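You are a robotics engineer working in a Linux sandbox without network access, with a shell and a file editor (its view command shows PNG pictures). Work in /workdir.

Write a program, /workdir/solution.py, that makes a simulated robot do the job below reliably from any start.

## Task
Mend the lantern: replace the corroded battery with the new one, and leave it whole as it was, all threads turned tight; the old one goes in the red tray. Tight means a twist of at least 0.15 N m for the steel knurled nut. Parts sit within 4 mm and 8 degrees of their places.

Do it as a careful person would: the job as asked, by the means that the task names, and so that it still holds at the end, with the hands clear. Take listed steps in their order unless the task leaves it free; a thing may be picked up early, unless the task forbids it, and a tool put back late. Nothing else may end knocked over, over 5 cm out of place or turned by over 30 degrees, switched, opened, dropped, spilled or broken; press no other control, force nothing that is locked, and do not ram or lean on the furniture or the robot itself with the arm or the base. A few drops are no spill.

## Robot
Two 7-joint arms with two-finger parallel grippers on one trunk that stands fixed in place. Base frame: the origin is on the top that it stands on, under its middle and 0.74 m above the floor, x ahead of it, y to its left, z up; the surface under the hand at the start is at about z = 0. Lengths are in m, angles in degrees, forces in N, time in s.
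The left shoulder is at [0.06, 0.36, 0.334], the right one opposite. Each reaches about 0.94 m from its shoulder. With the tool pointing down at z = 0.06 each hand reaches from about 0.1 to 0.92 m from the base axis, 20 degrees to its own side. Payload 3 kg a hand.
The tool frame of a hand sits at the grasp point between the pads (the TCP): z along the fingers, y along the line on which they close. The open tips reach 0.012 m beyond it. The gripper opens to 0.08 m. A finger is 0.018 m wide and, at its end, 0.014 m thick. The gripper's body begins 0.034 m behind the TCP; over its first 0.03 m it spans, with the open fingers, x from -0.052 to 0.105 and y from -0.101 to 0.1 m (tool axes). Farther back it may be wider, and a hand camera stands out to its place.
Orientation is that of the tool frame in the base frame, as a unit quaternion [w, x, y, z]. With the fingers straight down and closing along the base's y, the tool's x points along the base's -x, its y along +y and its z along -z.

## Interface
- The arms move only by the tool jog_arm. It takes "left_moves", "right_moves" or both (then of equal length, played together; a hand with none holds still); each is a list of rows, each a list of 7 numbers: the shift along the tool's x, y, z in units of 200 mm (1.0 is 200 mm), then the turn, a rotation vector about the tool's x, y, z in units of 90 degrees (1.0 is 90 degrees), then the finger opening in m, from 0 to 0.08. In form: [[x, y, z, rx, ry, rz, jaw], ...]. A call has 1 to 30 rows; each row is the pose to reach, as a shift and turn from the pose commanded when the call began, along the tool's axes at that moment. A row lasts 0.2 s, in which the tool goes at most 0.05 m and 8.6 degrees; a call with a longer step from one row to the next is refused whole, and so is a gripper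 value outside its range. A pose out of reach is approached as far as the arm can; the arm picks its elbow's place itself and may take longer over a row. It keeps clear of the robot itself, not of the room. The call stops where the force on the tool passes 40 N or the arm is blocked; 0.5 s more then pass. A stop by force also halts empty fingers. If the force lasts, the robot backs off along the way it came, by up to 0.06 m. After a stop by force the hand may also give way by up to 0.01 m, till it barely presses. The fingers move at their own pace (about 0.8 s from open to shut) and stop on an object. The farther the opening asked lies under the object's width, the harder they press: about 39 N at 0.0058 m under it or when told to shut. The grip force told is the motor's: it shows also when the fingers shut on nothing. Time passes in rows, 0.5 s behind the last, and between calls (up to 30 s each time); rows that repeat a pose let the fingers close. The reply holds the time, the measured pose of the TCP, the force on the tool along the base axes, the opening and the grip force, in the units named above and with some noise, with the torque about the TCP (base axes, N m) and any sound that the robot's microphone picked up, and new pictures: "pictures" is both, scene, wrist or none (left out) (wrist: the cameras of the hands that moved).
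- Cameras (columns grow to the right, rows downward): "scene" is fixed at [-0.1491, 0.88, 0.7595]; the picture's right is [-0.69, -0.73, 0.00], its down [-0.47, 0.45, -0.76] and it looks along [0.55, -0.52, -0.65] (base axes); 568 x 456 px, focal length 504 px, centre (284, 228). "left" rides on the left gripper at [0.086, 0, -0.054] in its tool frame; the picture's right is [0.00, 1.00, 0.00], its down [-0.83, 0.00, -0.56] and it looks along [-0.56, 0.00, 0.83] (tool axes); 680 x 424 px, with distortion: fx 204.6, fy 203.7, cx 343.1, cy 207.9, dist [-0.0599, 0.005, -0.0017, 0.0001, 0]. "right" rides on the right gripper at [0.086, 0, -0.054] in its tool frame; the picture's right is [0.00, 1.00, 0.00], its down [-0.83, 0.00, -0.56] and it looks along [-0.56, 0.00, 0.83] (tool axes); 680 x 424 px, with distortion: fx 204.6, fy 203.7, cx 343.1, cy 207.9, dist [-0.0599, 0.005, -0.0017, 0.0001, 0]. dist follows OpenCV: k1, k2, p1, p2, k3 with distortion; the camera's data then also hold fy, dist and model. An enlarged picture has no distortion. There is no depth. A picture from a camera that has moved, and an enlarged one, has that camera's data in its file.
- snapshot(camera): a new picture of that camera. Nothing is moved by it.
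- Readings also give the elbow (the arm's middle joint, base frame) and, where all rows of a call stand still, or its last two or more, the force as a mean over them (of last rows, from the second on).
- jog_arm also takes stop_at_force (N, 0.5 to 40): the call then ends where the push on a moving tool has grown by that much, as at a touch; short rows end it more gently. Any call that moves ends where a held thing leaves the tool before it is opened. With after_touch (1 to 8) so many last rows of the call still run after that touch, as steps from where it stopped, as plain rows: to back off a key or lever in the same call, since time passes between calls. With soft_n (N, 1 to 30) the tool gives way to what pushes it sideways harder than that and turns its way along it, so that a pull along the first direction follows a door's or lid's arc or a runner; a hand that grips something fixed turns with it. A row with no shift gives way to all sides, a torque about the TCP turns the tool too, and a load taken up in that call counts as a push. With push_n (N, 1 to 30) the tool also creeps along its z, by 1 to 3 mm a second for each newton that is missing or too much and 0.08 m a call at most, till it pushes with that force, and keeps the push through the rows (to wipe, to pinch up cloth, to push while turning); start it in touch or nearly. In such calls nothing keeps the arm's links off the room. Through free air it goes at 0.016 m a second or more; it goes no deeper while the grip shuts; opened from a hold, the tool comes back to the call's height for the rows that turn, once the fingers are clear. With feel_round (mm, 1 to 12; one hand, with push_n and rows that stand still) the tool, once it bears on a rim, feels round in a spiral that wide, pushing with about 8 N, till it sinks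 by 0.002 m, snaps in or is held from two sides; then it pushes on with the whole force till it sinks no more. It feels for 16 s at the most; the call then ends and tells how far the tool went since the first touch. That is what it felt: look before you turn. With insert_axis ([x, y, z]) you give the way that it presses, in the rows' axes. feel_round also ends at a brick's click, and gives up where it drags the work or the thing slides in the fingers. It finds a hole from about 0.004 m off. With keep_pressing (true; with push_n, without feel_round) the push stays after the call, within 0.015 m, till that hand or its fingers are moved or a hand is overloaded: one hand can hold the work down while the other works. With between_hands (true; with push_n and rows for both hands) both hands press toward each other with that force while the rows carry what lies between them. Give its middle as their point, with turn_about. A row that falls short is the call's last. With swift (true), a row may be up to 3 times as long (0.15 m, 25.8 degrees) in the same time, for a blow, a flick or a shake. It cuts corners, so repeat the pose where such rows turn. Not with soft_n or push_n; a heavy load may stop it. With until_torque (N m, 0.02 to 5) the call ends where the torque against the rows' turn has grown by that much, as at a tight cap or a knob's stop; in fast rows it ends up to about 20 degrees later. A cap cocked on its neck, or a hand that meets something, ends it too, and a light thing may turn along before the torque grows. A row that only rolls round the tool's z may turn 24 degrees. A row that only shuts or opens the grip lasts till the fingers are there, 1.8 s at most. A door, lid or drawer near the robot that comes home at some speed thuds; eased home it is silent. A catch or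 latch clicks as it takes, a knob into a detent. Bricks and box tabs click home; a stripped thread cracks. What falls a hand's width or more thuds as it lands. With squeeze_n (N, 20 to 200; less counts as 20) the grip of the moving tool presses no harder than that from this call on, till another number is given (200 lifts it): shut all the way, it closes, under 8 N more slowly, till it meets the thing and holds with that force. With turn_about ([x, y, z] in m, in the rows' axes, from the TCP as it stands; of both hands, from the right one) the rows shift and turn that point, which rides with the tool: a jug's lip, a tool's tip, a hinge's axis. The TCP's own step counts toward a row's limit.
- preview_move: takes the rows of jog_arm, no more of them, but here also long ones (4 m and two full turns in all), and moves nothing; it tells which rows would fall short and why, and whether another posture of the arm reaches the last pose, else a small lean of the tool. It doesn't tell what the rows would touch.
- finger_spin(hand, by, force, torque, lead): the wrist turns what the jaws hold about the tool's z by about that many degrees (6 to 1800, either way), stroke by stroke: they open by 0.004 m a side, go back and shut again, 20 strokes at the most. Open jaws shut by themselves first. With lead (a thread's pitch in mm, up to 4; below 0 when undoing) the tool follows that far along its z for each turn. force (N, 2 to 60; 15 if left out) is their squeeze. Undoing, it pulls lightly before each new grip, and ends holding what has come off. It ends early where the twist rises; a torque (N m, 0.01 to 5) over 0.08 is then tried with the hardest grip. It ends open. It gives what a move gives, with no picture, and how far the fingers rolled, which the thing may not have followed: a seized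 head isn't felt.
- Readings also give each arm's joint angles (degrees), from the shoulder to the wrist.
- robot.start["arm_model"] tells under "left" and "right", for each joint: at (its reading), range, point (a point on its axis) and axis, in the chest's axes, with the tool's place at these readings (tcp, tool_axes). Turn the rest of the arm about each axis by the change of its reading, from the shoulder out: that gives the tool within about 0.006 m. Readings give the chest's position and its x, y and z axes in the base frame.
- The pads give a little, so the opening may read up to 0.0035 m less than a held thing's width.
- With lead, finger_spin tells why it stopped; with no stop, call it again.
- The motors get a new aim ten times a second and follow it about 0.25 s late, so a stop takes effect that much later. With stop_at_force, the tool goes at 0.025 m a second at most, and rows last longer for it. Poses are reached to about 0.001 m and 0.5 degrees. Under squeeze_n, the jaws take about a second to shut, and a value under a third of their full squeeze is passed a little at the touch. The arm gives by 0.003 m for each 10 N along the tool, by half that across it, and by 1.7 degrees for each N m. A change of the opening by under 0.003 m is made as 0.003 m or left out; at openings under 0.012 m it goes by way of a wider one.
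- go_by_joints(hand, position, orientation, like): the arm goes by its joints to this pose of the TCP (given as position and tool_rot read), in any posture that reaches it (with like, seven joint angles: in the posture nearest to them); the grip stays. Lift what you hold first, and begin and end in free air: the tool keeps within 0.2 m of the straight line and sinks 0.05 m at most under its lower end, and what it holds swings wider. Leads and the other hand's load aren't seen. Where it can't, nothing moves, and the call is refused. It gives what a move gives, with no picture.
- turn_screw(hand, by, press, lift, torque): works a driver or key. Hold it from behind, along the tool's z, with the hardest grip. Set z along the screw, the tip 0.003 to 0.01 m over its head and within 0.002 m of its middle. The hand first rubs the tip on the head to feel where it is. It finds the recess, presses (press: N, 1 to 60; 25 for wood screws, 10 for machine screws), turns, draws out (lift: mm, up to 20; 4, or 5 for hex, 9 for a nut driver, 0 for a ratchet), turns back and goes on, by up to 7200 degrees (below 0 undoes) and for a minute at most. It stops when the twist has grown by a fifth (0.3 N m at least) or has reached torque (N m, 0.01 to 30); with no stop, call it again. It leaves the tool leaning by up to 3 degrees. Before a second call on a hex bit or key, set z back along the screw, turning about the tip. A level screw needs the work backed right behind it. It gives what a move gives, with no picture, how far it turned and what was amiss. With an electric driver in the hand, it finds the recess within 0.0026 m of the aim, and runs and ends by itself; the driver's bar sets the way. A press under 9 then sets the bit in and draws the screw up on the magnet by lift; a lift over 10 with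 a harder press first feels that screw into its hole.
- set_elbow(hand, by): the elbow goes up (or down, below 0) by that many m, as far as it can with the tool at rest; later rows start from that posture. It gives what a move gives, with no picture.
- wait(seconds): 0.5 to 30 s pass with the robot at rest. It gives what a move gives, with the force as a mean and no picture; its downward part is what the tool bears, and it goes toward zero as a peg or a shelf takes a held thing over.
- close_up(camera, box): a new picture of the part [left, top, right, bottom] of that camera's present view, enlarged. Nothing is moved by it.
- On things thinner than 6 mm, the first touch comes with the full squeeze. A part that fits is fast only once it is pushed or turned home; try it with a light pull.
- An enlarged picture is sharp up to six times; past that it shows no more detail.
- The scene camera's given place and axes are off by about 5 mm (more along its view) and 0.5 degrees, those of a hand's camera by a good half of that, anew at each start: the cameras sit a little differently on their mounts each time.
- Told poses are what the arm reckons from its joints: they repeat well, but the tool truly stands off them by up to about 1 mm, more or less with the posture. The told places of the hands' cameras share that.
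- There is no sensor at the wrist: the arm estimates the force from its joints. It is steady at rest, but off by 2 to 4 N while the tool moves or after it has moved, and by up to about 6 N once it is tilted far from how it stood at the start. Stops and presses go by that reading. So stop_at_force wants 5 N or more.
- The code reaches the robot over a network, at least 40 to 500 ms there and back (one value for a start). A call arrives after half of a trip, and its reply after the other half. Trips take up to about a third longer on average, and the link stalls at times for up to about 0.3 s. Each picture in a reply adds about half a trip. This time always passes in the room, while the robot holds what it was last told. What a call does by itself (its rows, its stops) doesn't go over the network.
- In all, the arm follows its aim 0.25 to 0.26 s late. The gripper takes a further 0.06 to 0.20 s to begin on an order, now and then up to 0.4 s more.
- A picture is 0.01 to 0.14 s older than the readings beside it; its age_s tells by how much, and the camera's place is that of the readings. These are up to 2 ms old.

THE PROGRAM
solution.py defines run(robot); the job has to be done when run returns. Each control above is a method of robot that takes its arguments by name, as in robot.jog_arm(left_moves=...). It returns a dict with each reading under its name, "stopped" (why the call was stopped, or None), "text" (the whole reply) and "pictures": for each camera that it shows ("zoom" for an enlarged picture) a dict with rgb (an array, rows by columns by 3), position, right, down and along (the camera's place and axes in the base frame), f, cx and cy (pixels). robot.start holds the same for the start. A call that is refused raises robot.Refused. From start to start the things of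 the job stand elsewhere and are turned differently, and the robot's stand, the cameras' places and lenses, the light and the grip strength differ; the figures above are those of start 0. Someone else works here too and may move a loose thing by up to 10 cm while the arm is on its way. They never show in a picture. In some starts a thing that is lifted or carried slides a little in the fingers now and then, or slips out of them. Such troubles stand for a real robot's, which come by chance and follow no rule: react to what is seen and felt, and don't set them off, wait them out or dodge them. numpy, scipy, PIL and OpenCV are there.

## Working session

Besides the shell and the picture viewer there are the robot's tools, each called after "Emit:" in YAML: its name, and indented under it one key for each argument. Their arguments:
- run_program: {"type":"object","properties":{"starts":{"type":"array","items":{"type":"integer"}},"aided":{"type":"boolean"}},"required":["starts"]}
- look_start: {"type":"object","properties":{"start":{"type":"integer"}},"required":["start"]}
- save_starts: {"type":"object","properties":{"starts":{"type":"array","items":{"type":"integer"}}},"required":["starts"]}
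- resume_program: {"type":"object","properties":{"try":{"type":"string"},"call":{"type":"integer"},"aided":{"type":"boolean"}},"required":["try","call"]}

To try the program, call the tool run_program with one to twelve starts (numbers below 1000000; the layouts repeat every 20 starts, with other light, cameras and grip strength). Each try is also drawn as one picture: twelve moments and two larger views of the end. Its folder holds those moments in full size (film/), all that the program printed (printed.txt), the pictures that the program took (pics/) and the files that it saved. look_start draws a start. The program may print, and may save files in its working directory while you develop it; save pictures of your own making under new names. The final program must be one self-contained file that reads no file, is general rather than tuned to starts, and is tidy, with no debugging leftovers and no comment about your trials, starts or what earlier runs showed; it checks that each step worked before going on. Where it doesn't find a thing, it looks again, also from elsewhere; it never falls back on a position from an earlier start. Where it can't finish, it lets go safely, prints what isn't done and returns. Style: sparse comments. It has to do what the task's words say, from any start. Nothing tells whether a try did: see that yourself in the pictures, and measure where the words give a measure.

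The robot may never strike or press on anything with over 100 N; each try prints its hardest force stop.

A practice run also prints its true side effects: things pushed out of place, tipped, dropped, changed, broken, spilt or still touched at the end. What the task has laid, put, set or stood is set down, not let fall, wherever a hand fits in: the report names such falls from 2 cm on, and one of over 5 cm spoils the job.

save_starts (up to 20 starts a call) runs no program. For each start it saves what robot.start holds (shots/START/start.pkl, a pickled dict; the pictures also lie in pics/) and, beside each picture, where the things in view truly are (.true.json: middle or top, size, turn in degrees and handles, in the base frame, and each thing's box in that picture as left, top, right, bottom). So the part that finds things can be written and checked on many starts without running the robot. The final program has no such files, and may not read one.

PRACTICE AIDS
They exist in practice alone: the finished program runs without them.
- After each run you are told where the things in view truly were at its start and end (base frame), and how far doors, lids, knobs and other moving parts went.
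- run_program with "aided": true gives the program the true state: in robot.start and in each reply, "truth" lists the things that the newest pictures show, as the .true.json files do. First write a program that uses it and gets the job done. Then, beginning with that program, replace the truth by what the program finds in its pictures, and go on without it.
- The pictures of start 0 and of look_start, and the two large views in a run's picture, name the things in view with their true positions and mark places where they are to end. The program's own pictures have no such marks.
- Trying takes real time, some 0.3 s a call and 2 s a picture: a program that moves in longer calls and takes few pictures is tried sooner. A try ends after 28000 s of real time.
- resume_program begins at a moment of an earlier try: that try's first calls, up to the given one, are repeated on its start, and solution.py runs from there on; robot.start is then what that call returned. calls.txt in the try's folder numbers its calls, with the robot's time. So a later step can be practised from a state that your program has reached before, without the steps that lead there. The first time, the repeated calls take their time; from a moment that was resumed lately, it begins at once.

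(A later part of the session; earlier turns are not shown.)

```bash
cd /workdir && cat src/job.py
```

```text
class Job(Watcher):
    def __init__(self, robot):
        super().__init__(robot)
        self.held = self.grip = self.hold = self.sighted = self.goal = self.place = self.home = None
        self.tight, self.dragged = [], 0.0

    def travel(self, goal):
        """Up, across and down to the goal, high enough to pass over everything."""
        self.arm.unwind(160)
        start, cloud = self.arm.aim, hand_points(self.arm.jaw)
        if self.held:
            cloud = np.vstack([cloud, self.hold.place(self.held.shape.cloud)])
        gap = self.room(self.held)

        def room(tool, sag=0.0):
            return gap(np.vstack([self.arm.underside(tool, self.arm.jaw), tool.place(cloud)]) - UP * sag)

        wanted = np.clip(min(room(start), room(goal)), 0.012, 0.025)
        lowest = start.p[2] if self.held else min(start.p[2], goal.p[2])
        if np.linalg.norm((goal.p - start.p)[:2]) > 0.04:
            lowest = max(lowest, 0.115 - (cloud @ goal.R[2]).min())
        for z in np.arange(lowest, max(lowest, 0.42) + 0.001, 0.01):
            way = [start.at_least(z), goal.at_least(z)]
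            if min(room(tool, 0.015) for tool in self.arm.steps(way, 0.015, arc=True)) >= wanted:
                break
        self.arm.go(*way, arc=True)
        if self.arm.go(goal, arc=True, stop_at_force=15):
            raise Trouble('the hand met something on its way')
        if self.held:
            self.held.pose = self.arm.tool @ self.hold

    def calibrate(self):
        views = []
        for yaw, z in ((-90, 0.25), (0, 0.21), (90, 0.25), (180, 0.22)):
            self.travel(self.body.pose @ Pose([0, 0, z], down(yaw)))
            views.append(self.picture((self.whole, self.body.pose)))
            if yaw == -90:
                self.fit_lantern(views[0])
        self.put_lantern(fit(self.whole, self.body.pose, views, calibrate=True)[0])

    def approach(self, part, grip):
        self.grip, self.arm.jaw, self.goal = grip, grip.opening, part.pose @ grip
        self.travel(self.goal.backed(HOVER))
        self.see(part)
        tool = part.pose @ grip
        if tool.apart(self.goal)[1] > 20:
            raise Trouble(f'the {part.name} stands turned')
        self.arm.go(tool.backed(HOVER - 0.015))
        if self.arm.go(tool, step=0.004, stop_at_force=7):
            raise Trouble(f'the hand met something at the {part.name}')

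    def close_on(self, part):
        self.arm.grip(0.0)
        if not self.holding():
            self.lose(part, 'is not between the fingers')

    def holding(self):
        return self.arm.jaw == 0 and -0.005 < self.arm.width - self.grip.width < 0.003

    def take(self, part):
        self.close_on(part)
        off = (part.pose @ self.grip).local(self.arm.tool.p)
        self.held, self.hold = part, Pose(-off * [1, 0, 1]) @ self.grip.inverse()

    def sight(self, part):
        """Note how the part looks in the fingers, to tell later how far it slid."""
        view = self.picture((part.shape, part.pose))
        tool = view.told @ self.eye.inverse()
        doubt = np.kron(np.eye(2), tool.R) @ np.diag([0.003, 0.001, 0.003, 0.01, 0.02, 0.01])
        pose, share = fit(part.shape, tool @ self.hold, [view], doubt, self.things(part))
        if share < 0.55:
            self.open()
            self.lose(part)
        self.sighted = tool.inverse() @ pose

    def see_hold(self):
        """Correct the hold for a slide, and measure the lantern in the same picture."""
        part, pose = self.held, self.arm.tool @ self.hold
        view = self.picture((part.shape, pose), (BODY, self.body.pose))
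        tool = view.told @ self.eye.inverse()
        before = tool @ self.sighted
        now, share = best_fit(part.shape, [before.raised(-drop) for drop in (0, 0.004, 0.008, 0.012)], view, SLID,
                              self.things(part), 0.003)
        if share < 0.45:
            raise Trouble(f'the {part.name} has shifted in the fingers')
        slide = Pose((now.p - before.p) @ tool.R)
        self.hold, self.sighted = slide @ self.hold, slide @ self.sighted
        part.pose = tool @ self.hold
        self.fit_lantern(view)

    def lower(self, tool, force=6):
        """Down till the load bears; returns by how much the tool stays above its goal."""
        self.arm.go(*map(tool.raised, np.linspace(0.002, -0.008, 9)), step=0.0025, stop_at_force=force)
        return self.arm.tool.p[2] - tool.p[2]

    def open(self):
        self.held = None
        self.arm.grip(self.grip.opening)

    def let_go(self, part):
        self.open()
        self.arm.go(self.arm.aim.backed(HOVER), step=0.02)
        self.see(part)

    def carry_lantern(self, pose):
        """By its handle and just off the bench."""
        self.take(self.body)
        self.arm.go(self.arm.aim.raised(0.011), step=0.004)
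        self.arm.go((pose @ self.grip).raised(0.011), step=0.012)
        self.lower(pose @ self.grip)
        self.put_lantern(pose)
        self.let_go(self.body)

    def move_lantern(self, loose, aside=False):
        self.approach(self.body, self.lantern_grip(self.body.pose))
        self.watch()
        self.home = self.home or self.body.pose
        self.carry_lantern(self.lantern_place(self.grip, loose, aside))

    def bring_lantern(self, pose):
        self.approach(self.body, self.lantern_grip(self.body.pose, pose))
        self.carry_lantern(pose)

    def return_lantern(self, pose=None):
        """Where no one grip serves all the way, it is taken anew halfway."""
        pose = pose or self.home
        try:
            self.lantern_grip(self.body.pose, pose)
        except Trouble:
            self.bring_lantern(self.body.pose.nudged(self.body.pose.way_to(pose) / 2))
        self.bring_lantern(pose)

    def at_nut(self, nut, angle=0.0):
        return (standing(*nut.pose.p[:2], self.seat(nut).p[2], self.body.pose.yaw) @ nut.grip).turned(angle)

    def wind(self, nut, degrees):
        nut.slack = min(nut.slack + degrees, THREAD)
        nut.pose = standing(*nut.pose.p[:2], self.seat(nut).p[2], self.body.pose.yaw)

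    def follow(self, nut, angles):
        """See how far the lantern has turned about the nut; the angles are guesses."""
        pivot, before = Pose(nut.pose.p), self.body.pose
        self.fit_lantern(self.picture((BODY, before), (HANDLE, self.handle.pose)),
                         *[pivot.turned(angle) @ pivot.inverse() @ before for angle in angles])
        return wrap(self.body.pose.yaw - before.yaw)

    def spin_nut(self, nut, sign, strokes):
        """Quick strokes on a nut that runs free; a sign above 0 undoes."""
        self.arm.go(self.at_nut(nut, -sign * STROKE), jaw=nut.grip.opening)
        rows, swing = [], sign * np.linspace(-STROKE, STROKE, 5)
        for _ in range(strokes):
            for angle in swing:
                rows.append((self.at_nut(nut, angle), 0.0))
                self.wind(nut, sign * GAIN / len(swing))
            rows += [(self.at_nut(nut, angle), nut.grip.opening) for angle in swing[::-1]]
        self.arm.jog(rows)
        self.follow(nut, (0, 6 * sign))

    def wrench(self, nut, sign, steps):
        """A slow stroke that presses the lantern to the bench, whose friction then sets the twist.

        Returns whether the nut took the lantern along under that push, at once or bit by bit.
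        """
        self.arm.go(self.at_nut(nut, -sign * STROKE), jaw=nut.grip.opening)
        self.close_on(nut)
        height, firm = self.arm.tool.p[2], False
        ease = 0.85 if nut.slack < -240 else 1.0  # weak fingers slip on the knurl under the full push
        self.arm.go(self.arm.aim.raised(-PUSH * ease), step=0.0015, pressing=True)
        self.follow(nut, (0,))
        for _ in range(steps):
            self.arm.go(self.arm.aim.turned(sign * 10), pressing=True)
            followed = self.follow(nut, (0, 5 * sign, 10 * sign))
            self.wind(nut, sign * 10 - followed)
            sunk = height - self.arm.tool.p[2] > 0.003
            if self.arm.load > 17 * ease and not sunk:
                self.dragged += sign * followed
                firm = sign * followed > 5 or self.dragged > 14
            if firm or sunk or sign * followed > 5:
                break
        self.arm.go(self.arm.aim.raised(PUSH * ease - 0.001), step=0.004, pressing=True)
        self.open()
        return firm

    def unscrew(self, nut):
        nut.pose, self.dragged = Pose(nut.pose.p, self.body.pose.R), 0.0
        self.approach(nut, nut.grip)
        if nut.slack < 30 and self.wrench(nut, 1, 4) and self.wrench(nut, 1, 4):
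            raise Trouble('a nut is seized')
        while nut.slack < THREAD:
            self.spin_nut(nut, 1, 3)
        for _ in range(8):
            self.arm.go(self.at_nut(nut, -6))
            self.take(nut)
            self.arm.go(self.at_nut(nut))
            if not self.arm.go(self.arm.aim.raised(0.006), step=0.001, stop_at_force=6):
                return
            self.open()
            self.wrench(nut, 1, 8)
        raise Trouble('a nut does not come off')

    def screw_on(self, nut):
        self.dragged = 0.0
        while nut.slack > GAIN:
            self.spin_nut(nut, -1, int(min(3, nut.slack // GAIN)))
        while nut.slack > -720:
            if self.wrench(nut, -1, 8):
                nut.slack = 0
                self.tight.append(nut)
                self.arm.go(self.at_nut(nut))
                return
        nut.slack = THREAD
        raise Trouble('a nut does not turn tight')

    def take_off(self, part, choose_place):
        if part in self.nuts:
            self.unscrew(part)
        else:
            self.approach(part, part.grip)
            self.take(part)
        self.watch()
        self.place = choose_place(part, self.grip)
        self.mounted.remove(part)
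        self.arm.go(self.arm.aim.raised(CLEAR - (self.arm.aim @ self.hold).p[2]), step=0.006)
        for nut in self.fallen_on(part):
            self.tip_off(part, nut)
            self.place = choose_place(part, self.grip)
        self.set_down(*self.place)

    def tip_off(self, part, nut):
        side = np.sign(self.seat(part).local(nut.middle)[0])
        way = [pose.raised(0.003) @ self.hold.inverse() for pose in self.tipping(part, side)]
        self.travel(way[0].raised(0.02))
        self.arm.go(*way, step=0.012)
        nut.pose = standing(*part.pose.place([side * 0.065, 0, 0])[:2])
        self.arm.go(self.arm.aim.raised(0.04), step=0.006)

    def set_down(self, release, rest):
        part, self.goal = self.held, release @ self.hold.inverse()
        self.travel(self.goal.raised(0.04))
        if part is self.old and self.in_tray(part):
            self.see(self.tray)
        if not -0.007 < self.lower(self.goal) < 0.024:
            raise Trouble(f'the {part.name} does not reach the bench')
        part.pose = rest
        self.let_go(part)

    def park(self):
        with suppress(Trouble):
            self.place = self.free_place(self.held, self.grip)
        self.set_down(*self.place)

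    def lift(self, part, grip):
        self.approach(part, grip)
        self.take(part)
        self.place = part.pose, part.pose
        if grip is part.grip:
            self.sight(part)
        self.arm.go(self.arm.aim.raised(0.02), step=0.006)

    def square_up(self, part, grip):
        self.approach(part, grip)
        self.tried.append(self.goal)
        self.arm.grip(0.0)
        self.open()
        self.arm.go(self.arm.aim.backed(HOVER), step=0.02)

    def set_right(self, part):
        """Turn the part or set it down anew, till it stands on the bench where the plain grip reaches it."""
        for _ in range(8):
            grip, place = self.next_grip(part)
            if grip is part.grip:
                return
            if place:
                self.lift(part, grip)
                self.set_down(*place)
            else:
                self.square_up(part, grip)
            self.check(part)
        raise Trouble(f'the {part.name} does not come to stand')

    def pick_up(self, part):
        self.set_right(part)
        self.lift(part, part.grip)

    def shift(self, part):
        self.pick_up(part)
        self.park()

    def put_on(self, part):
        """Over the studs and down; where it catches on an edge, feel round for the way in."""
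        def at(height, shift=np.zeros(3)):
            return self.seat(part).raised(height) @ Pose(shift) @ self.hold.inverse()

        clear = CLEAR - self.seat(part).p[2]
        self.travel(at(clear + 0.022) if part in self.nuts else at(clear) @ Pose([-0.045, 0, 0]))
        self.see_hold()
        self.arm.go(at(clear))
        left = self.lower(at(0))
        for k, shift in enumerate([np.zeros(3), *PROBES]):
            if left < 0.0025:
                break
            self.arm.go(self.arm.aim.raised(0.003))
            if k == 0:
                self.see_hold()
            self.arm.go(at(self.arm.aim.p[2] - at(0).p[2], shift))
            left = self.lower(at(0, shift), 9)
        if abs(left) > 0.0035:
            raise Trouble(f'the {part.name} does not go home')
        part.pose = self.seat(part)
        self.mounted.append(part)

    def remove(self, part):
        fallen = self.fallen(0.05)
        if part in self.mounted:
            self.take_off(part, self.free_place)
        elif self.in_reach(part):
            self.set_right(part)
        for nut in fallen:
            self.check(nut)
            if self.in_reach(nut):
                self.set_right(nut)

    def discard(self, part):
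        if part in self.mounted:
            self.take_off(part, self.tray_place)
        while not self.in_tray(part):
            self.pick_up(part)
            self.set_down(*self.tray_place(part, self.grip))

    def refit(self, part):
        if part in self.mounted and not self.seated(part):
            self.remove(part)
        if part not in self.mounted:
            self.pick_up(part)
            self.put_on(part)
            self.open()
        else:
            self.approach(part, part.grip)
        if part in self.nuts:
            self.screw_on(part)
        self.let_go(part)
        if not self.seated(part):
            raise Trouble(f'the {part.name} is off its place')

    def fetch(self, nut):
        """Stand the lantern aside for as long as it takes to get a nut out from beside it."""
        self.check(nut)
        place = self.body.pose
        self.kept_free = [(self.whole, place)]
        self.persist(self.move_lantern, nut, True)
        with suppress(Trouble):
            self.persist(self.shift, nut)
        self.persist(self.return_lantern, place)

    def bare_hood(self):
        """Take the handle off again, for a nut that has fallen beside it."""
        while self.tight:
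            self.persist(self.remove, self.tight.pop())
        self.persist(self.remove, self.handle)

    def refit_nuts(self):
        """A nut that lies out of reach comes last: by then the other holds the handle on."""
        while loose := [nut for nut in self.nuts[::-1] if nut not in self.tight]:
            handy = [nut for nut in loose if nut in self.mounted or self.in_reach(nut)]
            if any(nut not in handy for nut in self.fallen()):
                self.bare_hood()
            elif self.tight and not handy:
                self.fetch(loose[0])
            if self.handle not in self.mounted:
                self.refit(self.handle)
            self.refit((handy or loose)[0])

    def free_hand(self):
        """Set down what the hand still holds, and leave the things."""
        part = self.held
        if part and part not in self.mounted:
            pose = self.arm.tool @ self.hold
            if part is self.body:
                self.put_lantern(standing(*pose.p[:2], 0, pose.yaw))
            else:
                part.pose = pose
            if not self.holding():
                self.missing.append(part)
            elif part is self.body:
                self.lower(part.pose @ self.hold.inverse())
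            else:
                return self.park()
        self.held = None
        self.arm.go(self.arm.tool, pressing=True)
        self.arm.grip(max(self.arm.jaw, min(self.arm.width + 0.008, 0.08)))
        with suppress(Trouble):
            self.arm.go(self.arm.aim.backed(0.04), step=0.01)

    def look_on_lantern(self, part):
        """A part may have fallen onto the studs, and may have knocked the lantern round."""
        for _ in range(2):
            self.arm.jaw, before = part.grip.opening, self.body.pose
            self.travel(self.seat(part).raised(HOVER).at_least(CLEAR - 0.05) @ part.grip)
            if self.see_on_studs(part):
                return self.mounted.append(part)
            self.examine(self.body, before)
            if np.all(before.apart(self.body.pose) < [0.002, 2]):
                return

    def recover(self):
        self.free_hand()
        self.arm.unwind(140)
        while self.missing:
            part = self.missing[0]
            if part in self.mounted:
                self.mounted.remove(part)
            if part not in (self.body, self.tray) and np.linalg.norm((part.pose.p - self.seat(part).p)[:2]) < 0.06:
                self.look_on_lantern(part)
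            if part not in self.mounted:
                self.find(part)
            self.missing = [other for other in self.missing if other is not part]

    def persist(self, step, *args):
        for attempt in range(9, -1, -1):
            try:
                if attempt < 9:
                    self.recover()
                return step(*args)
            except (Trouble, self.robot.Refused) as trouble:
                self.tried += [self.goal] * bool(self.goal)
                self.goal = None
                if not attempt:
                    raise Trouble(trouble)

    def give_up(self):
        """Leave nothing in the hand: what finds no place goes down where it is."""
        with suppress(Trouble, self.robot.Refused):
            self.free_hand()
        with suppress(Trouble, self.robot.Refused):
            if self.held:
                self.lower(Pose(self.arm.aim.p * [1, 1, 0], self.arm.aim.R))
        with suppress(Trouble, self.robot.Refused):
            self.held = None
            self.free_hand()
            self.rise()

    def steps(self):
        return [('clear the right arm away', self.clear_right_arm), ('find the things', self.survey),
                ('bring the lantern in reach', self.move_lantern, self.new), ('measure the lantern', self.calibrate),
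                *[(f'take off the {part.name}', self.remove, part) for part in (*self.nuts, self.handle, self.hood, self.bridge)],
                ('put the corroded battery in the tray', self.discard, self.old),
                *[(f'fit the {part.name}', self.refit, part) for part in (self.new, self.bridge, self.hood, self.handle)],
                ('fit and tighten the nuts', self.refit_nuts), ('stand the lantern back', self.return_lantern), ('lift the hand clear', self.rise)]


def run(robot):
    job = Job(robot)
    steps = job.steps()
    try:
        while steps:
            job.persist(*steps[0][1:])
            del steps[0]
    except Trouble as trouble:
        print(f'Stopped: {trouble}. Not done:', '; '.join(step[0] for step in steps))
        job.give_up()
```

```bash
cd /workdir && cat src/plan.py src/bench.py
```

```text
def cramp(room):
    return np.where(room < 0.002, np.inf, 1000 * np.maximum(0.03 - room, 0) ** 2 + 5 * (room < 0.003))


def cheapest(options, finish):
    """Options are (cost, ...), and finish gives (further cost, ...) for one; returns the least sum with what goes with it."""
    best = (np.inf,)
    for cost, *option in sorted(options, key=itemgetter(0)):
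        if cost >= best[0]:
            break
        further, *result = finish(*option)
        best = min(best, (cost + further, *result), key=itemgetter(0))
    return best


def best_of(costs, poses):
    return (costs.min(), poses[costs.argmin()]) if len(costs) else (np.inf, None)


def chosen(best, complaint):
    if best[0] == np.inf:
        raise Trouble(complaint)
    return best[1] if len(best) == 2 else best[1:]


class Scene:
    """What is known of the things, and the choice of places and grips with room for the arm."""

    def __init__(self, arm):
        self.arm, self.bench = arm, None
        self.tried, self.kept_free, self.missing = [], [], []
        sides = [(0, 90), (90, 90), (0, 180)]
        self.body = Part('lantern', BODY)
        self.carrying = [Grip(UP * 0.162, down(90, pitch), 0.016, pitch / 5000 + (pitch < 25), 0.022) for pitch in range(15, 46, 5)]
        self.old, self.new = (
            Part(name, BATTERY, 360, (0, 0.005), Grip(UP * 0.0995, down(0), 0.047), sides[:2],
                 [('x', 47, (0, 0, 50), (0, 15, 42)), ('y', 47, (0, 0, 50), (15, 0, 42))])
            for name in ('corroded battery', 'new battery'))
        self.bridge = Part('contact bridge', BRIDGE, 180, (0, 0.105), Grip(UP * 0.0145, down(0), 0.0194), sides,
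                           [('y', 19.4, (0, 0, 6), (38, 0, 6)), ('z', 12, (0, 0, 6), (38, 4, 0))])
        self.hood = Part('hood', HOOD, 180, (0, 0.078), Grip(UP * 0.04, down(0), 0.058), sides,
                         [('y', 58, (0, 0, 23.5), (44, 0, 15)), ('z', 47, (0, 0, 23.5), (46, 22, 0))])
        self.handle = Part('handle', HANDLE, 180, (0, 0.125), Grip(UP * 0.038, down(90), 0.016),
                           [(0, 140), (58.5, 87), (-58.5, 87), (0, 180)],
                           [('x', 16, (0, 0, 37), (0, 30, 0)), ('y', 23.7, (0, 0, 3), (42, 0, 0))])
        self.nuts = [Part('nut', NUT, 20, (x * STUD / 1000, 0.131), Grip(UP * 0.016, down(0), 0.0215, play=0.0075),
                          [(0, 90), (0, 180)], [('y', 21.5, (0, 0, 7.5), (0, 0, 3.5), 6), ('z', 14, (0, 0, 7), (0, 0, 0), 6)])
                     for x in (-1, 1)]
        self.tray = Part('red tray', TRAY, 90)
        self.mounted = [self.old, self.bridge, self.hood, self.handle, *self.nuts]
        self.parts = [self.body, *self.mounted, self.new, self.tray]
        self.whole = joined(self.body, self.hood, self.handle, *self.nuts)

    def things(self, *without):
        return [(HOLLOW_TRAY if part is self.tray else part.shape, part.pose)
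                for part in self.parts if part.pose and part not in without]

    def put_lantern(self, pose):
        for part in self.mounted:
            part.pose = pose @ (self.body.pose.inverse() @ part.pose if part.pose else part.seat)
        self.body.pose = pose

    def put(self, part, pose):
        if part is self.body:
            self.put_lantern(pose)
        else:
            part.pose = max(part.alike(pose), key=lambda alike: np.vdot(alike.R, (part.pose or pose).R))

    def lose(self, part, why='is not where it was'):
        self.missing.append(part)
        raise Trouble(f'the {part.name} {why}')

    def seat(self, part):
        return (self.body.pose @ part.seat).raised(part.proud)

    def seated(self, part):
        off = self.seat(part).inverse() @ part.pose
        return part in self.mounted and np.linalg.norm(off.p) < 0.0035 and off.R[2, 2] > 0.998

    def in_tray(self, part):
        return np.abs(self.tray.pose.local(part.middle)[:2]).max() < 0.045

    def fallen(self, height=0.12):
        """The nuts that lie loose on the lantern, above that height."""
        return [nut for nut in self.nuts if nut not in self.mounted and nut.middle[2] > height]

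    def fallen_on(self, part):
        return [nut for nut in self.fallen() if part is self.handle and abs(self.seat(part).local(nut.middle)[1]) < 0.012]

    def room(self, *without):
        return self.bench.room(self.things(*without))

    def handy(self, p):
        """Whether the arm works there without stretching low or coming close to the trunk."""
        away = p - self.arm.shoulder
        return (p[..., 1] > 0.08) & (heading(away) > -50) & (np.linalg.norm(away[..., :2], axis=-1) < 0.5)

    def effort(self, gap, tool, opening, spare=0.004):
        """The cost of bringing the tool there: cramped, unhandy, tried before, or out of reach."""
        way = (tool, tool.backed(HOVER))
        cost = cramp(np.min([gap(self.arm.underside(pose, opening)) for pose in way], 0))
        cost += ~self.handy(tool.p)
        for other in self.tried:
            cost += (np.linalg.norm(tool.p - other.p, axis=-1) < 0.03) & (np.sum(tool.R * other.R, (-1, -2)) > 2.9)
        return np.where(np.all([self.arm.reaches(pose, spare) for pose in way], 0) & (cost < 8), cost, np.inf)

    def spots(self, gap, places, yaws, cloud, tools):
        """The poses on the places that have room for a cloud of points and for the tool's poses with it, and their costs."""
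        spots = every(places[gap(places[:, None]) > 0.01], [turn('z', yaw) for yaw in yaws])
        spots = spots[np.all([self.arm.reaches(spots @ tool) for tool, _ in tools], 0)]
        costs = cramp(gap(spots.place(cloud)) - 0.004)
        for tool, opening in tools:
            spots, costs = spots[costs < np.inf], costs[costs < np.inf]
            costs = np.maximum(costs, self.effort(gap, spots @ tool, opening, 0.008))
        return spots[costs < np.inf], costs[costs < np.inf]

    def bench_spots(self, gap, cloud, tools):
        places = self.bench.cells[::2, ::2]
        spots, costs = self.spots(gap, places[self.handy(places)], range(0, 360, 20), cloud, tools)
        return spots, costs + 3 * np.sum((spots.p - self.body.pose.p) ** 2, 1)

    def parking(self, part, hold, to_go=np.inf):
        """A cost, and the part's pose as it is let go and as it then lies: in the open, and nearer to its plain grip."""
        gap = self.bench.room([*self.things(part), (FILLING, self.tray.pose), *self.kept_free])

        def lay(release, rest, takings):
            spots, costs = self.bench_spots(gap, rest.place(part.shape.cloud), [(release @ hold, hold.opening)])
            costs -= 0.003 * np.sum((spots @ release).R * part.pose.R, (1, 2))
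            cost, *spot = cheapest(takings, lambda grip: best_of(
                costs + self.effort(gap, spots @ rest @ grip, grip.opening, 0.008), spots))
            return cost - takings[0][0], [pose @ way for pose in spot for way in (release, rest)]

        nearer = [[taking for taking in takings if taking[0] < max(to_go, 1)] for takings in part.takings]
        return cheapest([(cost + takings[0][0], release, rest, takings) for rest, takings in zip(part.rests, nearer) if takings
                         for cost, release in part.releases(rest, hold)], lay)

    def tipping(self, part, side):
        """Poses that tilt a part to one end on the bench, with room for what slides off it."""
        way = [part.shape.lying(turn('y', side * angle)) for angle in range(0, 46, 9)]
        tools = [(pose @ part.grip, part.grip.opening) for pose in (way[0], way[-1])]
        spots, costs = self.bench_spots(self.room(part), part.shape.cloud * [2, 1, 0], tools)
        spot = chosen(best_of(costs, spots), f'no room to tilt the {part.name}')
        return [spot @ pose for pose in way]

    def free_place(self, part, hold):
        return chosen(self.parking(part, hold), f'no free place for the {part.name}')

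    def in_reach(self, part):
        """The best ways to lay hold of a part: cost, pose, grip, and the index of a grip that lifts it.

        A nut is taken to stand as suits the grip. A skewed grip only turns the part.
        """
        gap, options = self.room(part), []
        for skew in (0, 15, -15, 30, -30):
            for pose in part.alike(part.pose) if part in self.nuts else [part.pose]:
                costs = part.taking(pose) + part.to_go + (REGRASP + abs(skew) / 30) * bool(skew)
                grips = part.grips.skewed(part.shape, pose, skew) if skew else part.grips
                usable = (costs < np.inf) & (grips.opening < 0.08)
                tools = pose @ grips[usable]
                costs[usable] += self.effort(gap, tools, grips.opening[usable]) - np.sum(tools.R * self.arm.tool.R, (1, 2)) / 400
                if skew:
                    swung = (pose.place(part.shape.cloud) - tools.origin) @ turn('z', -skew) + tools.origin
                    costs[usable] += 2 * (gap(swung) < 0.002)
                options += [(costs[k], pose, grips[k], None if skew else k) for k in foremost(np.where(usable, costs, np.inf), grips, 8)]
            options = sorted(options, key=itemgetter(0))[:8]
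            if options and options[0][0] < REGRASP or part in self.nuts and abs(part.pose.R[2, 2]) > 0.99:
                break
        return options

    def next_grip(self, part):
        """The grip that leads soonest to the plain one, and where it is to set the part down, if anywhere."""
        def finish(pose, grip, k):
            if k is None or k == 0 and part.stands:
                return 0.0, pose, grip if k is None else part.grip, None
            cost, *place = self.parking(part, grip, part.to_go[k])
            return max(cost + REGRASP - part.to_go[k], 0), pose, grip, *place
        cost, *best = cheapest(self.in_reach(part), finish)
        if cost == np.inf:
            self.lose(part, 'is out of reach')
        part.pose, grip, place = best
        return grip, place

    def dragging(self, part):
        """The tool's pose with its tips on a part, and a shift that draws the part to where the fingers get round it."""
        gap, top = self.room(part), part.shape.from_above(part.pose)[0]
        top = top[(top[:, 2] > top[:, 2].max() - 0.002) & (top[:, 2] < 0.06)]
        tools = every(top[::len(top) // 12 + 1], [down(*angles) for angles in product(range(0, 360, 15), range(-40, 41, 20))])
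        tools = tools.backed(0.012)
        costs = self.effort(gap, tools, 0.0) + strain(tools.raised(0.004), 0.0) + 10 * np.linalg.norm(tools.p - part.middle, axis=1)
        tools, costs = tools[costs < np.inf], costs[costs < np.inf]
        taking = part.taking(part.pose) + part.to_go
        grips = part.grips[foremost(taking, part.grips, 40)]

        def finish(shift):
            way = [Pose(step) for step in np.linspace(0, shift, 6)[1:]]
            if min(gap((step @ part.pose).place(part.shape.cloud)) for step in way) < 0:
                return np.inf,
            return *best_of(costs + np.max([self.effort(gap, step @ tools, 0.0) for step in way], 0), tools), shift
        shifts = [turn('z', yaw)[:, 0] * length for yaw in range(0, 360, 20) for length in (0.03, 0.06, 0.09, 0.12)]
        return chosen(cheapest([(self.effort(gap, Pose(shift) @ part.pose @ grips, grips.opening).min() + 5 * np.linalg.norm(shift), shift)
                                for shift in shifts], finish), f'the {part.name} is out of reach')

    def lantern_grip(self, *poses):
        gap = self.room(self.body, *self.mounted)
        return chosen(cheapest([(grip.cost, grip) for grip in self.carrying],
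                               lambda grip: (max(self.effort(gap, pose @ grip, grip.opening) for pose in poses), grip)),
                      'no grip on the lantern is in reach')

    def lantern_place(self, hold, loose, aside):
        """A place with a free way there and room round a loose part; unless aside, the upright hand reaches all of the lantern."""
        gap, start = self.room(self.body, *self.mounted), self.body.pose
        tools = [(hold, hold.opening)]
        if not aside:
            tools += [(part.seat @ part.grip, part.grip.opening) for part in (self.old, self.handle)]
            tools += [(nut.seat @ nut.grip.turned(side * STROKE), nut.grip.opening) for nut in self.nuts for side in (-1, 1)]
        places = grid(start.p + [-0.08 if aside else 0.08, 0, 0], (0.14, 0.2), 0.01, 0.0).reshape(-1, 3)
        spots, costs = self.spots(gap, places, start.yaw + np.arange(-60, 61, 10), self.whole.cloud, tools)
        beside = np.linalg.norm((spots.place(BODY.cloud) - loose.middle)[..., :2], axis=-1).min(-1)
        costs += np.linalg.norm(spots.p - start.p, axis=1) + 0.0005 * np.abs(wrap(heading(spots.R[..., 0]) - start.yaw))
        costs += 50 * np.maximum((0.25 if aside else 0.12) - beside, 0) ** 2
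        for drag in () if aside else (-15, -30, -45):  # tightening the nuts turns the lantern that way
            costs += 30 * np.maximum(0.01 - gap(spots.turned(drag).place(BODY.cloud)), 0)

        def finish(pose):
            way = np.array([gap((tool @ hold.inverse()).place(self.whole.cloud))
                            for tool in self.arm.steps([start @ hold, pose @ hold], 0.015)]).clip(0.003)
            return np.mean(cramp(way)) + cramp(2 * way.min()) + 3 * (way.min() == 0.003), pose
        return chosen(cheapest([(costs[k], spots[k]) for k in costs.argsort()[:600]], finish), 'no free place for the lantern')

    def tray_place(self, part, hold):
        """The old battery's pose as it is let go in the tray, leaning no more than reach demands, and as it then stands."""
        gap = self.room(part)
        places = every(self.tray.pose.place(grid((0, 0), (0.02, 0.02), 0.01, 0.004).reshape(-1, 3)), [np.eye(3)])
        outward = turn('z', heading(self.tray.pose.p - self.arm.shoulder))[:, 1]

        def finish(lean, yaw):
            release = part.shape.lying(spin(outward * np.radians(lean)) @ turn('z', yaw))
            cost, place = best_of(self.effort(gap, places @ release @ hold, hold.opening, 0.008)
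                                  + np.linalg.norm(places.p - self.tray.pose.p, axis=1), places)
            return cost, place @ release, place @ standing(*release.p[:2], 0, yaw)
        return chosen(cheapest([(0.01 * lean + 0.0001 * abs(wrap(yaw - part.pose.yaw)), lean, yaw)
                                for lean, yaw in product(range(0, 17, 2), range(0, 360, 15))], finish),
                      'the tray is out of reach')


class Bench:
    """Heights of all that stands on the bench, carved from where the pictures show its bare top."""
    CELL, LEVEL, LEVELS, LOW = 0.005, 0.01, 28, 0.075

    def __init__(self, views, shoulder, chest, known):
        self.cells = grid(shoulder[:2] + [0.3, 0.0], (0.36, 0.55), self.CELL, 0.0)
        self.height = np.full(self.cells.shape[:2], self.LEVELS * self.LEVEL, np.float32)
        for z in np.arange(self.LEVELS)[::-1] * self.LEVEL:
            self.height[np.max([lookup(v.bare, v.project(self.cells + UP * z)) for v in views], 0) > 0.55] = z
        explained = np.max([self.cover(*thing) for thing in known], 0) > 0
        near = ndimage.binary_dilation(explained, iterations=14)
        explained[near] |= ~np.any([v.unhidden(self.cells[near], known) for v in views], 0)
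        self.height[ndimage.distance_transform_edt(~explained) < 4] = 0
        self.height[:2] = self.LEVEL  # the bench ends behind the shoulder
        for column, radius, height in ((shoulder, 0.11, 0.01), (shoulder, 0.075, 0.28), (chest, 0.09, 0.08)):
            self.height[np.linalg.norm((self.cells - column)[..., :2], axis=2) < radius] = height

    def index(self, points):
        return tuple(np.clip((points[..., k] - self.cells[0, 0, k]) / self.CELL + 0.5, 0, size - 1).astype(np.int32)
                     for k, size in enumerate(self.height.shape))

    def cover(self, shape, pose):
        height = np.zeros_like(self.height)
        for _, points in shape.pieces:
            corners = pose.place(points / 1000)
            piece = np.zeros_like(height)
            outline = cv2.convexHull(np.stack(self.index(corners)[::-1], -1).astype(np.int32))
            cv2.fillConvexPoly(piece, outline, float(corners[:, 2].max()))
            height = np.maximum(height, piece)
        return height

    def odds(self, places, ledge, views):
        """How likely a part shows at each place, lying ledge above the top: that takes low clutter under it."""
        rays = np.linspace(places, [[view.camera().p] for view in views], 16)[3:-3]
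        shown = np.all(self.height[self.index(rays)] < rays[..., 2], 0).mean(0)
        clutter = ndimage.maximum_filter(self.height, 9 if ledge else 5)[self.index(places)]
        borne = (ledge <= clutter) & ((clutter < self.LOW) | (ledge == 0))
        return shown * borne / (1 + (np.maximum(clutter, places[:, 2]) > 0.015))

    def level_under(self, shape, pose):
        """Carving makes clutter seem higher than it is; a part that lies on it shows its true height."""
        underside, low = pose.place(shape.corners)[:, 2].min(), (0 < self.height) & (self.height < self.LOW)
        if underside > 0.008:
            under = ndimage.binary_dilation(self.cover(shape, pose) * low, iterations=12, mask=low)
            self.height[under] = np.minimum(self.height[under], underside)

    def room(self, things):
        """A function that tells how near a set of points comes to anything as high as they."""
        height = np.max([self.height, *[self.cover(*thing) for thing in things]], 0)
        layers = [(height <= max(z - 0.002, 0)).astype(np.uint8) for z in np.arange(0, 0.3, 0.0025)]
        gaps = (np.minimum([cv2.distanceTransform(layer, cv2.DIST_L2, 5) for layer in layers], 40) - 0.5) * self.CELL

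        def gap(points):
            level, (i, j) = np.clip(points[..., 2] / 0.0025, 0, len(layers) - 1).astype(np.int32), self.index(points)
            return gaps.take((level * gaps.shape[1] + i) * gaps.shape[2] + j).min(-1)
        return gap
```

```bash
cd /workdir && cat src/motion.py src/look.py
```

```text
from contextlib import suppress
from functools import cached_property, lru_cache, partial
from itertools import product
from operator import itemgetter

import cv2
import numpy as np
from scipy import ndimage
from scipy.spatial import ConvexHull
from scipy.spatial.transform import Rotation

UP = np.array([0.0, 0.0, 1.0])
DOWN = np.diag([-1.0, 1.0, -1.0])


class Trouble(Exception):
    pass


def turn(axis, degrees):
    return Rotation.from_euler(axis, degrees, degrees=True).as_matrix()


def down(yaw, pitch=0.0):
    """Fingers down, hand camera looking toward yaw; pitch leans the wrist that way too."""
    return turn('z', yaw) @ turn('y', pitch) @ DOWN


def wrap(angle, period=360.0):
    return (angle + period / 2) % period - period / 2


def heading(v):
    return np.degrees(np.arctan2(v[..., 1], v[..., 0]))


def yaw_of(R):
    return heading(R[..., 1]) - 90


def lean_of(R):
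    return np.arccos(np.clip(-R[..., 2, 2], -1, 1))


def rotvec(R):
    return Rotation.from_matrix(R).as_rotvec()


def spin(v):
    return Rotation.from_rotvec(v).as_matrix()


class Pose:
    """A pose; for weighing many at once, p and R may be stacks."""

    def __init__(self, p, R=np.eye(3)):
        self.p, self.R = np.array(p, float), R

    def __matmul__(self, other):
        return Pose(self.p + (self.R @ other.p[..., None])[..., 0], self.R @ other.R)

    def __getitem__(self, index):
        return Pose(self.p[index], self.R[index])

    @property
    def origin(self):
        return self.p if self.p.ndim == 1 else self.p[:, None]

    def place(self, points):
        return np.asarray(points, float) @ np.swapaxes(self.R, -1, -2) + self.origin

    def local(self, points):
        return (np.asarray(points, float) - self.origin) @ self.R

    def inverse(self):
        return Pose(self.local(np.zeros(3)), self.R.T)

    def nudged(self, d):
        return Pose(self.p + d[:3], spin(d[3:]) @ self.R)

    def way_to(self, other):
        return np.concatenate([other.p - self.p, rotvec(other.R @ self.R.T)])

    def apart(self, other):
        """Distance and angle."""
        d = self.way_to(other)
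        return np.array([np.linalg.norm(d[:3]), np.degrees(np.linalg.norm(d[3:]))])

    def raised(self, height):
        return Pose(self.p + UP * height, self.R)

    def at_least(self, z):
        return self.raised(max(z - self.p[2], 0))

    def backed(self, length):
        return Pose(self.p - self.R[..., 2] * length, self.R)

    def turned(self, degrees):
        return Pose(self.p, turn('z', degrees) @ self.R)

    @property
    def yaw(self):
        return heading(self.R[:, 0])


def standing(x, y, z=0.0, yaw=0.0):
    return Pose([x, y, z], turn('z', yaw))


def every(places, turns):
    return Pose(np.repeat(places, len(turns), 0), np.tile(turns, (len(places), 1, 1)))


class Arm:
    WRIST, CRANK = 0.207, 0.088
    FOREARM = np.array([(inward, right, rise) for right in np.linspace(-0.07, 0.13, 7)
                        for inward, rise in ((0.03, -0.02), (0.05, -0.05), (0.09, -0.065), (0.14, -0.045), (0.18, -0.01))])

    def __init__(self, robot, hand):
        self.robot, self.hand, self.jaw = robot, hand, 0.08
        self.shoulder = np.add(robot.start['chest position'], robot.start['arm_model'][hand]['point'][0])
        self.mid_roll = -45 if hand == 'left' else 45
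        self.read(robot.start)
        self.aim = self.tool

    def read(self, reply):
        w, x, y, z = reply[self.hand + '_tool_rot']
        self.tool = Pose(reply[self.hand + '_position'], Rotation.from_quat([x, y, z, w]).as_matrix())
        self.width, self.load = reply[self.hand + '_width'], reply[self.hand + '_ft_force'][2]
        self.joints = np.array(reply[self.hand + '_joint angles'])
        return reply['stopped']

    def reaches(self, tool, margin=0.0):
        """Whether the tool can stand so, and come there from above."""
        to_shoulder = np.array([self.shoulder - tool.backed(self.WRIST).p - UP * rise for rise in np.linspace(0, 0.16, 5)])
        along = np.sum(to_shoulder * tool.R[..., 2], -1)
        span = np.hypot(along, np.sqrt(np.sum(to_shoulder ** 2, -1) - along ** 2) - self.CRANK)
        roll = wrap(yaw_of(tool.R) - heading(tool.p - self.shoulder) - self.mid_roll)
        within = (span > 0.219 + margin) & (span < 0.67 - margin) & (along > -0.75 * span)
        return within.all(0) & (np.abs(roll) < 154 - 800 * margin)

    def underside(self, tool, opening):
        """Points under the hand, the wrist and the forearm."""
        wrist = tool.backed(self.WRIST).p
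        inward = (self.shoulder - wrist) * [1, 1, 0]
        inward /= np.linalg.norm(inward, axis=-1, keepdims=True)
        axes = np.stack(np.broadcast_arrays(inward, np.cross(UP, inward), UP), -1)
        return np.concatenate([tool.place(hand_points(opening)), Pose(wrist, axes).place(self.FOREARM)], -2)

    def polar(self, pose):
        """The wrist's bearing, distance and height from the shoulder, the tool's lean, and its roll."""
        wrist = pose.backed(self.WRIST).p - self.shoulder
        R = turn('z', -heading(wrist)) @ pose.R
        lean = np.cross(R[:, 2], UP)
        lean /= np.sinc(lean_of(R) / np.pi)
        roll = wrap(yaw_of(spin(-lean) @ R) - self.mid_roll)
        return np.array([heading(wrist), np.hypot(*wrist[:2]), wrist[2], *lean, roll])

    def from_polar(self, bearing, distance, height, *lean_and_roll):
        *lean, roll = lean_and_roll
        arm = Pose(self.shoulder, turn('z', bearing)) @ Pose([distance, 0, height], spin(lean) @ down(roll + self.mid_roll))
        return arm.backed(-self.WRIST)

    def steps(self, way, step, arc=False):
        """Poses along the way, no more than step apart; with arc, the way leads round the shoulder."""
        poses = []
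        for start, end in zip(way, way[1:]):
            def pose(t):
                if arc:
                    return self.from_polar(*(self.polar(start) * (1 - t) + self.polar(end) * t))
                return start.nudged(start.way_to(end) * t)

            pace = 100 * np.max([pose(t).apart(pose(t + 0.01)) for t in (0, 0.5, 0.99)], 0)
            n = max(1, int(np.ceil(np.max(pace / [step, min(8.0, step * 400)]))))
            poses += [pose(k / n) for k in range(1, n + 1)]
        return poses

    def row(self, pose, jaw):
        step = self.aim.inverse() @ pose
        return [*(step.p / 0.2).tolist(), *(rotvec(step.R) / (np.pi / 2)).tolist(), float(jaw)]

    def jog(self, poses_and_jaws, pressing=False, **options):
        """Returns whether a touch ended the move. Rows count from the commanded pose, which aim keeps track of."""
        rows = [self.row(*item) for item in poses_and_jaws]
        stopped = self.read(self.robot.jog_arm(**{self.hand + '_moves': rows}, **options))
        self.aim, self.jaw = poses_and_jaws[-1]
        miss = np.max(self.aim.apart(self.tool) / [0.002, 1.7]) * (not pressing)
        self.aim = self.aim.nudged(self.aim.way_to(self.tool) * (1.0 if stopped or miss > 1 else 0.0 if pressing else 0.3))
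        if stopped and 'force on the tool changed' in stopped:
            return True
        if stopped or miss > 3:
            raise Trouble(stopped or 'the arm fell short')
        return False

    def go(self, *way, jaw=None, step=0.04, arc=False, **options):
        poses = self.steps([self.aim, *way], step, arc)
        jaw = self.jaw if jaw is None else jaw
        return any(self.jog([(pose, jaw) for pose in poses[k:k + 30]], **options) for k in range(0, len(poses), 30))

    def unwind(self, limit):
        """Back to the pose and posture of the start, if the shoulder has wound itself up beyond the limit."""
        if abs(self.joints[0]) > limit:
            self.go(self.aim.at_least(0.4))
            position, orientation, like = (self.robot.start[f'{self.hand}_{key}'] for key in ('position', 'tool_rot', 'joint angles'))
            self.read(self.robot.go_by_joints(hand=self.hand, position=position, orientation=orientation, like=like))
            self.aim = self.tool

    def grip(self, jaw):
        self.jog([(self.aim, jaw)] * 2)


class Watcher(Scene):
    """Keeps the scene up to date with the left hand's camera."""
    HIGH = 0.33

    def __init__(self, robot):
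        super().__init__(Arm(robot, 'left'))
        self.robot, self.lens = robot, Lens()
        self.wide = View(robot.start['pictures']['left'], self.lens)
        self.eye = self.arm.tool.inverse() @ self.wide.told
        self.foot = self.arm.shoulder * [1, 1, 0]
        self.area = self.foot + [0.2, 0.05, 0]

    def picture(self, *things):
        """The hand camera's view, enlarged on the things if any are given."""
        hand = [(hand_shape(self.arm.width), self.arm.tool)]
        if not things:
            return View(self.robot.snapshot(camera='left')['pictures']['left'], self.lens, hand)
        self.wide.told, size = self.arm.tool @ self.eye, self.wide.size
        uv = np.clip(self.wide.project(np.vstack([pose.place(shape.corners) for shape, pose in things])), 0, size)
        half = size * np.clip(np.max((np.ptp(uv, axis=0) + 40) / size), 0.2, 0.95) / 2
        middle = np.clip((uv.min(0) + uv.max(0)) / 2, half, size - half)
        box = np.concatenate([middle - half, middle + half]).round().astype(int).tolist()
        return View(self.robot.close_up(camera='left', box=box)['pictures']['zoom'], self.lens, hand)

    def clear_right_arm(self):
        Arm(self.robot, 'right').go(Pose([0.36, -0.42, 0.42], down(0)), arc=True)

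    def rise(self):
        self.arm.go(self.arm.aim.at_least(self.HIGH))

    def look_from(self, tool, *things):
        self.arm.unwind(140)
        self.arm.go(self.arm.aim.at_least(self.HIGH), tool, arc=True)
        return self.picture(*things)

    def survey(self):
        stands = ((0.28, 0.22, 30, 25), (0.3, -0.06, -15, 25), (0.3, -0.3, 50, 0), (0.48, 0.04, -175, 0), (0.3, 0.33, -100, 0))
        views = [self.look_from(Pose(self.foot + [x, y, self.HIGH], down(yaw, pitch))) for x, y, yaw, pitch in stands]
        ground = grid(self.area + [0.04, 0, 0], (0.15, 0.3), 0.005, 0.0)
        self.lens.cast = np.nanmedian([lookup(chroma(v.smooth), v.project(ground), np.nan) for v in views], (0, 1, 2)) - BENCH
        for part in (self.body, self.new, self.tray):
            found = self.candidates(part, views[:2], self.area, (0.2, 0.33), part.rests[:1])
            if found and found[0][1] > 0.4:
                self.put(part, found[0][2])
            else:
                self.find(part)
            if part is self.body:
                self.put_lantern(fit(self.whole, part.pose, views, reach=0.006, calibrate=True)[0])
        self.bench = Bench(views, self.arm.shoulder, self.robot.start['chest position'], self.things())

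    def looks_of(self, part):
        """The part's shape with all that is mounted on it, and the other things."""
        along = [self.body, *self.mounted] if part is self.body else [part]
        return joined(*along) if along[1:] else part.shape, self.things(*along)

    def unclaimed(self, part, places):
        """Whether the places are clear of the part's twin: the other nut or the other battery."""
        twins = np.reshape([other.middle for other in self.parts if other.shape is part.shape and other is not part], (-1, 3))
        return np.all(np.linalg.norm((places[..., None, :] - twins)[..., :2], axis=-1) > max(0.017, part.shape.radius / 2), -1)

    def judged(self, part, guesses, views, doubt=FLAT):
        shape, others = self.looks_of(part)
        found = sorted((judge(shape, guess, views, others, doubt) for guess in guesses), key=itemgetter(0), reverse=True)
        return [(score, share, pose) for score, share, pose in found if self.unclaimed(part, pose.place(shape.middle))]

    def candidates(self, part, views, centre, half, rests, ledges=()):
        def odds(ledge, places):
            return self.unclaimed(part, places) * (self.bench.odds(places, ledge, views) if self.bench else 1)

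        shape, others = self.looks_of(part)
        ledges = (0, *ledges) if self.bench and part.grip else (0,)
        guesses = [(score - 0.1 * k, guess) for rest, ledge in product(rests, ledges) for k, (score, guess)
                   in enumerate(search(shape, rest.raised(ledge), views, centre, half, others, part.period, partial(odds, ledge)))]
        return self.judged(part, [guess for _, guess in sorted(guesses, key=itemgetter(0))[-12:]], views)

    def look_round(self, centre, half, height):
        """Views from three sides on a patch of the bench."""
        views, thing = [], (Shape([('casing', box(half * 1000, half * 1000, (0, height * 1000)))]), Pose(centre * [1, 1, 0]))
        for yaw in np.clip(heading(centre - self.foot), -60, 100) + np.array([-170, -50, 70]):
            away = centre - self.foot - turn('z', yaw)[:, 0] * 0.07
            way = turn('z', np.clip(heading(away), -60, 100))[:, 0]
            distance = np.clip(np.hypot(*away[:2]), 0.3, 0.48 / max(way[0], 0.8))
            views.append(self.look_from(Pose(self.foot + way * distance + UP * self.HIGH, down(yaw)), thing))
        return views

    def examine(self, part, guess):
        """Whether close views show the part near the guess, at rest, on clutter or leaning; if so, note how it lies."""
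        shape, nothing = self.looks_of(part)[0], [(0, 0, guess)]
        place = guess.place(shape.middle)
        views = self.look_round(place, 0.9 * shape.radius, place[2] + shape.radius)
        found = self.candidates(part, views, place, (0.025, 0.025), part.rests, np.linspace(0.01, 0.03, 9))
        score, share, pose = (found or nothing)[0]
        if share < 0.55 and part.grip:
            askew = (self.judged(part, search_askew(shape, views, place), views, FREE) or nothing)[0]
            if askew[0] > max(0.3, 1.3 * score):
                score, share, pose = askew
        if score < 0.2 or share < 0.5 - score / 4:
            return False
        if part is self.old and np.mean([view.depth_of_colour(pose.place(shape.cloud)) for view in views]) > 0.45:
            return False
        if self.bench:
            self.bench.level_under(shape, pose)
        self.put(part, pose)
        return True

    def check(self, part):
        if not self.examine(part, part.pose):
            self.lose(part)

    def find(self, part):
        """Look for a part from above: ever farther round its last place, and round the lantern."""
        last, lantern = (thing.middle if thing.pose else self.area for thing in (part, self.body))
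        tried = []
        for centre, half in ((last, 0.13), (last, 0.2), (last, 0.35), (lantern, 0.13)):
            views, before = self.look_round(centre, half, 0.1), len(tried)
            for _, _, guess in self.candidates(part, views, centre, (half, half), part.rests, [0.018]):
                place, count = guess.place(part.shape.middle), len(tried) - before
                if count == 0 or count < 3 and all(np.linalg.norm(place - other) > 0.03 for other in tried):
                    tried.append(place)
                    if self.examine(part, guess):
                        return
        raise Trouble(f'the {part.name} is nowhere to be seen')

    def watch(self):
        """Notice if the bare bench shows where a thing should stand."""
        view = self.picture()
        for part in (self.new, self.tray, self.hood):
            if part not in self.mounted and part.stands:
                points = part.shape.from_above(part.pose)[0]
                shown = view.inside(view.project(points)) & view.unhidden(points, self.things(part))
                if shown.mean() > 0.5 and lookup(view.bare, view.project(points[shown])).mean() > 0.5:
                    self.lose(part)

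    def fit_lantern(self, view, *guesses):
        shell = [part for part in (self.hood, self.handle) if part in self.mounted]
        shape = joined(self.body, *shell) if shell else BODY
        others = self.things(self.body, *shell)
        guesses = guesses or (self.body.pose, aligned(shape, self.body.pose, [view], others))
        pose, share = best_fit(shape, guesses, view, others=others)
        if share < 0.35:
            self.lose(self.body)
        self.put_lantern(pose)

    def see(self, part):
        """Measure the part's place anew, from near by."""
        on_lantern = part is self.body or part in self.mounted
        view = self.picture((part.shape, part.pose), *[(BODY, self.body.pose)] * on_lantern)
        if on_lantern:
            self.fit_lantern(view)
        if part is not self.body:
            others = self.things(part)
            pose, share = best_fit(part.shape, (part.pose, aligned(part.shape, part.pose, [view], others)), view, others=others)
            if share < 0.4 + 15 * part.pose.apart(pose)[0]:
                self.lose(part)
            self.put(part, pose)
        if part is self.new and part.pose.R[2, 2] > 0.9:
            part.pose = max((part.pose @ standing(0, 0, 0, yaw) for yaw in range(0, 360, 90)),
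                            key=lambda pose: likeness(BATTERY.from_above(pose), [view])[0])

    def see_on_studs(self, part):
        """Whether a part that fell is on the lantern, at its seat or stuck above it."""
        seat = self.seat(part)
        view = self.picture((part.shape, seat), (BODY, self.body.pose))
        guesses = [seat.raised(height) for height in np.arange(0, min(STUD_TOP - seat.p[2], 0.075) + 0.004, 0.006)]
        pose, share = best_fit(part.shape, guesses, view, STUCK, self.things(part))
        if share > 0.65:
            part.pose = pose
        return share > 0.65
```

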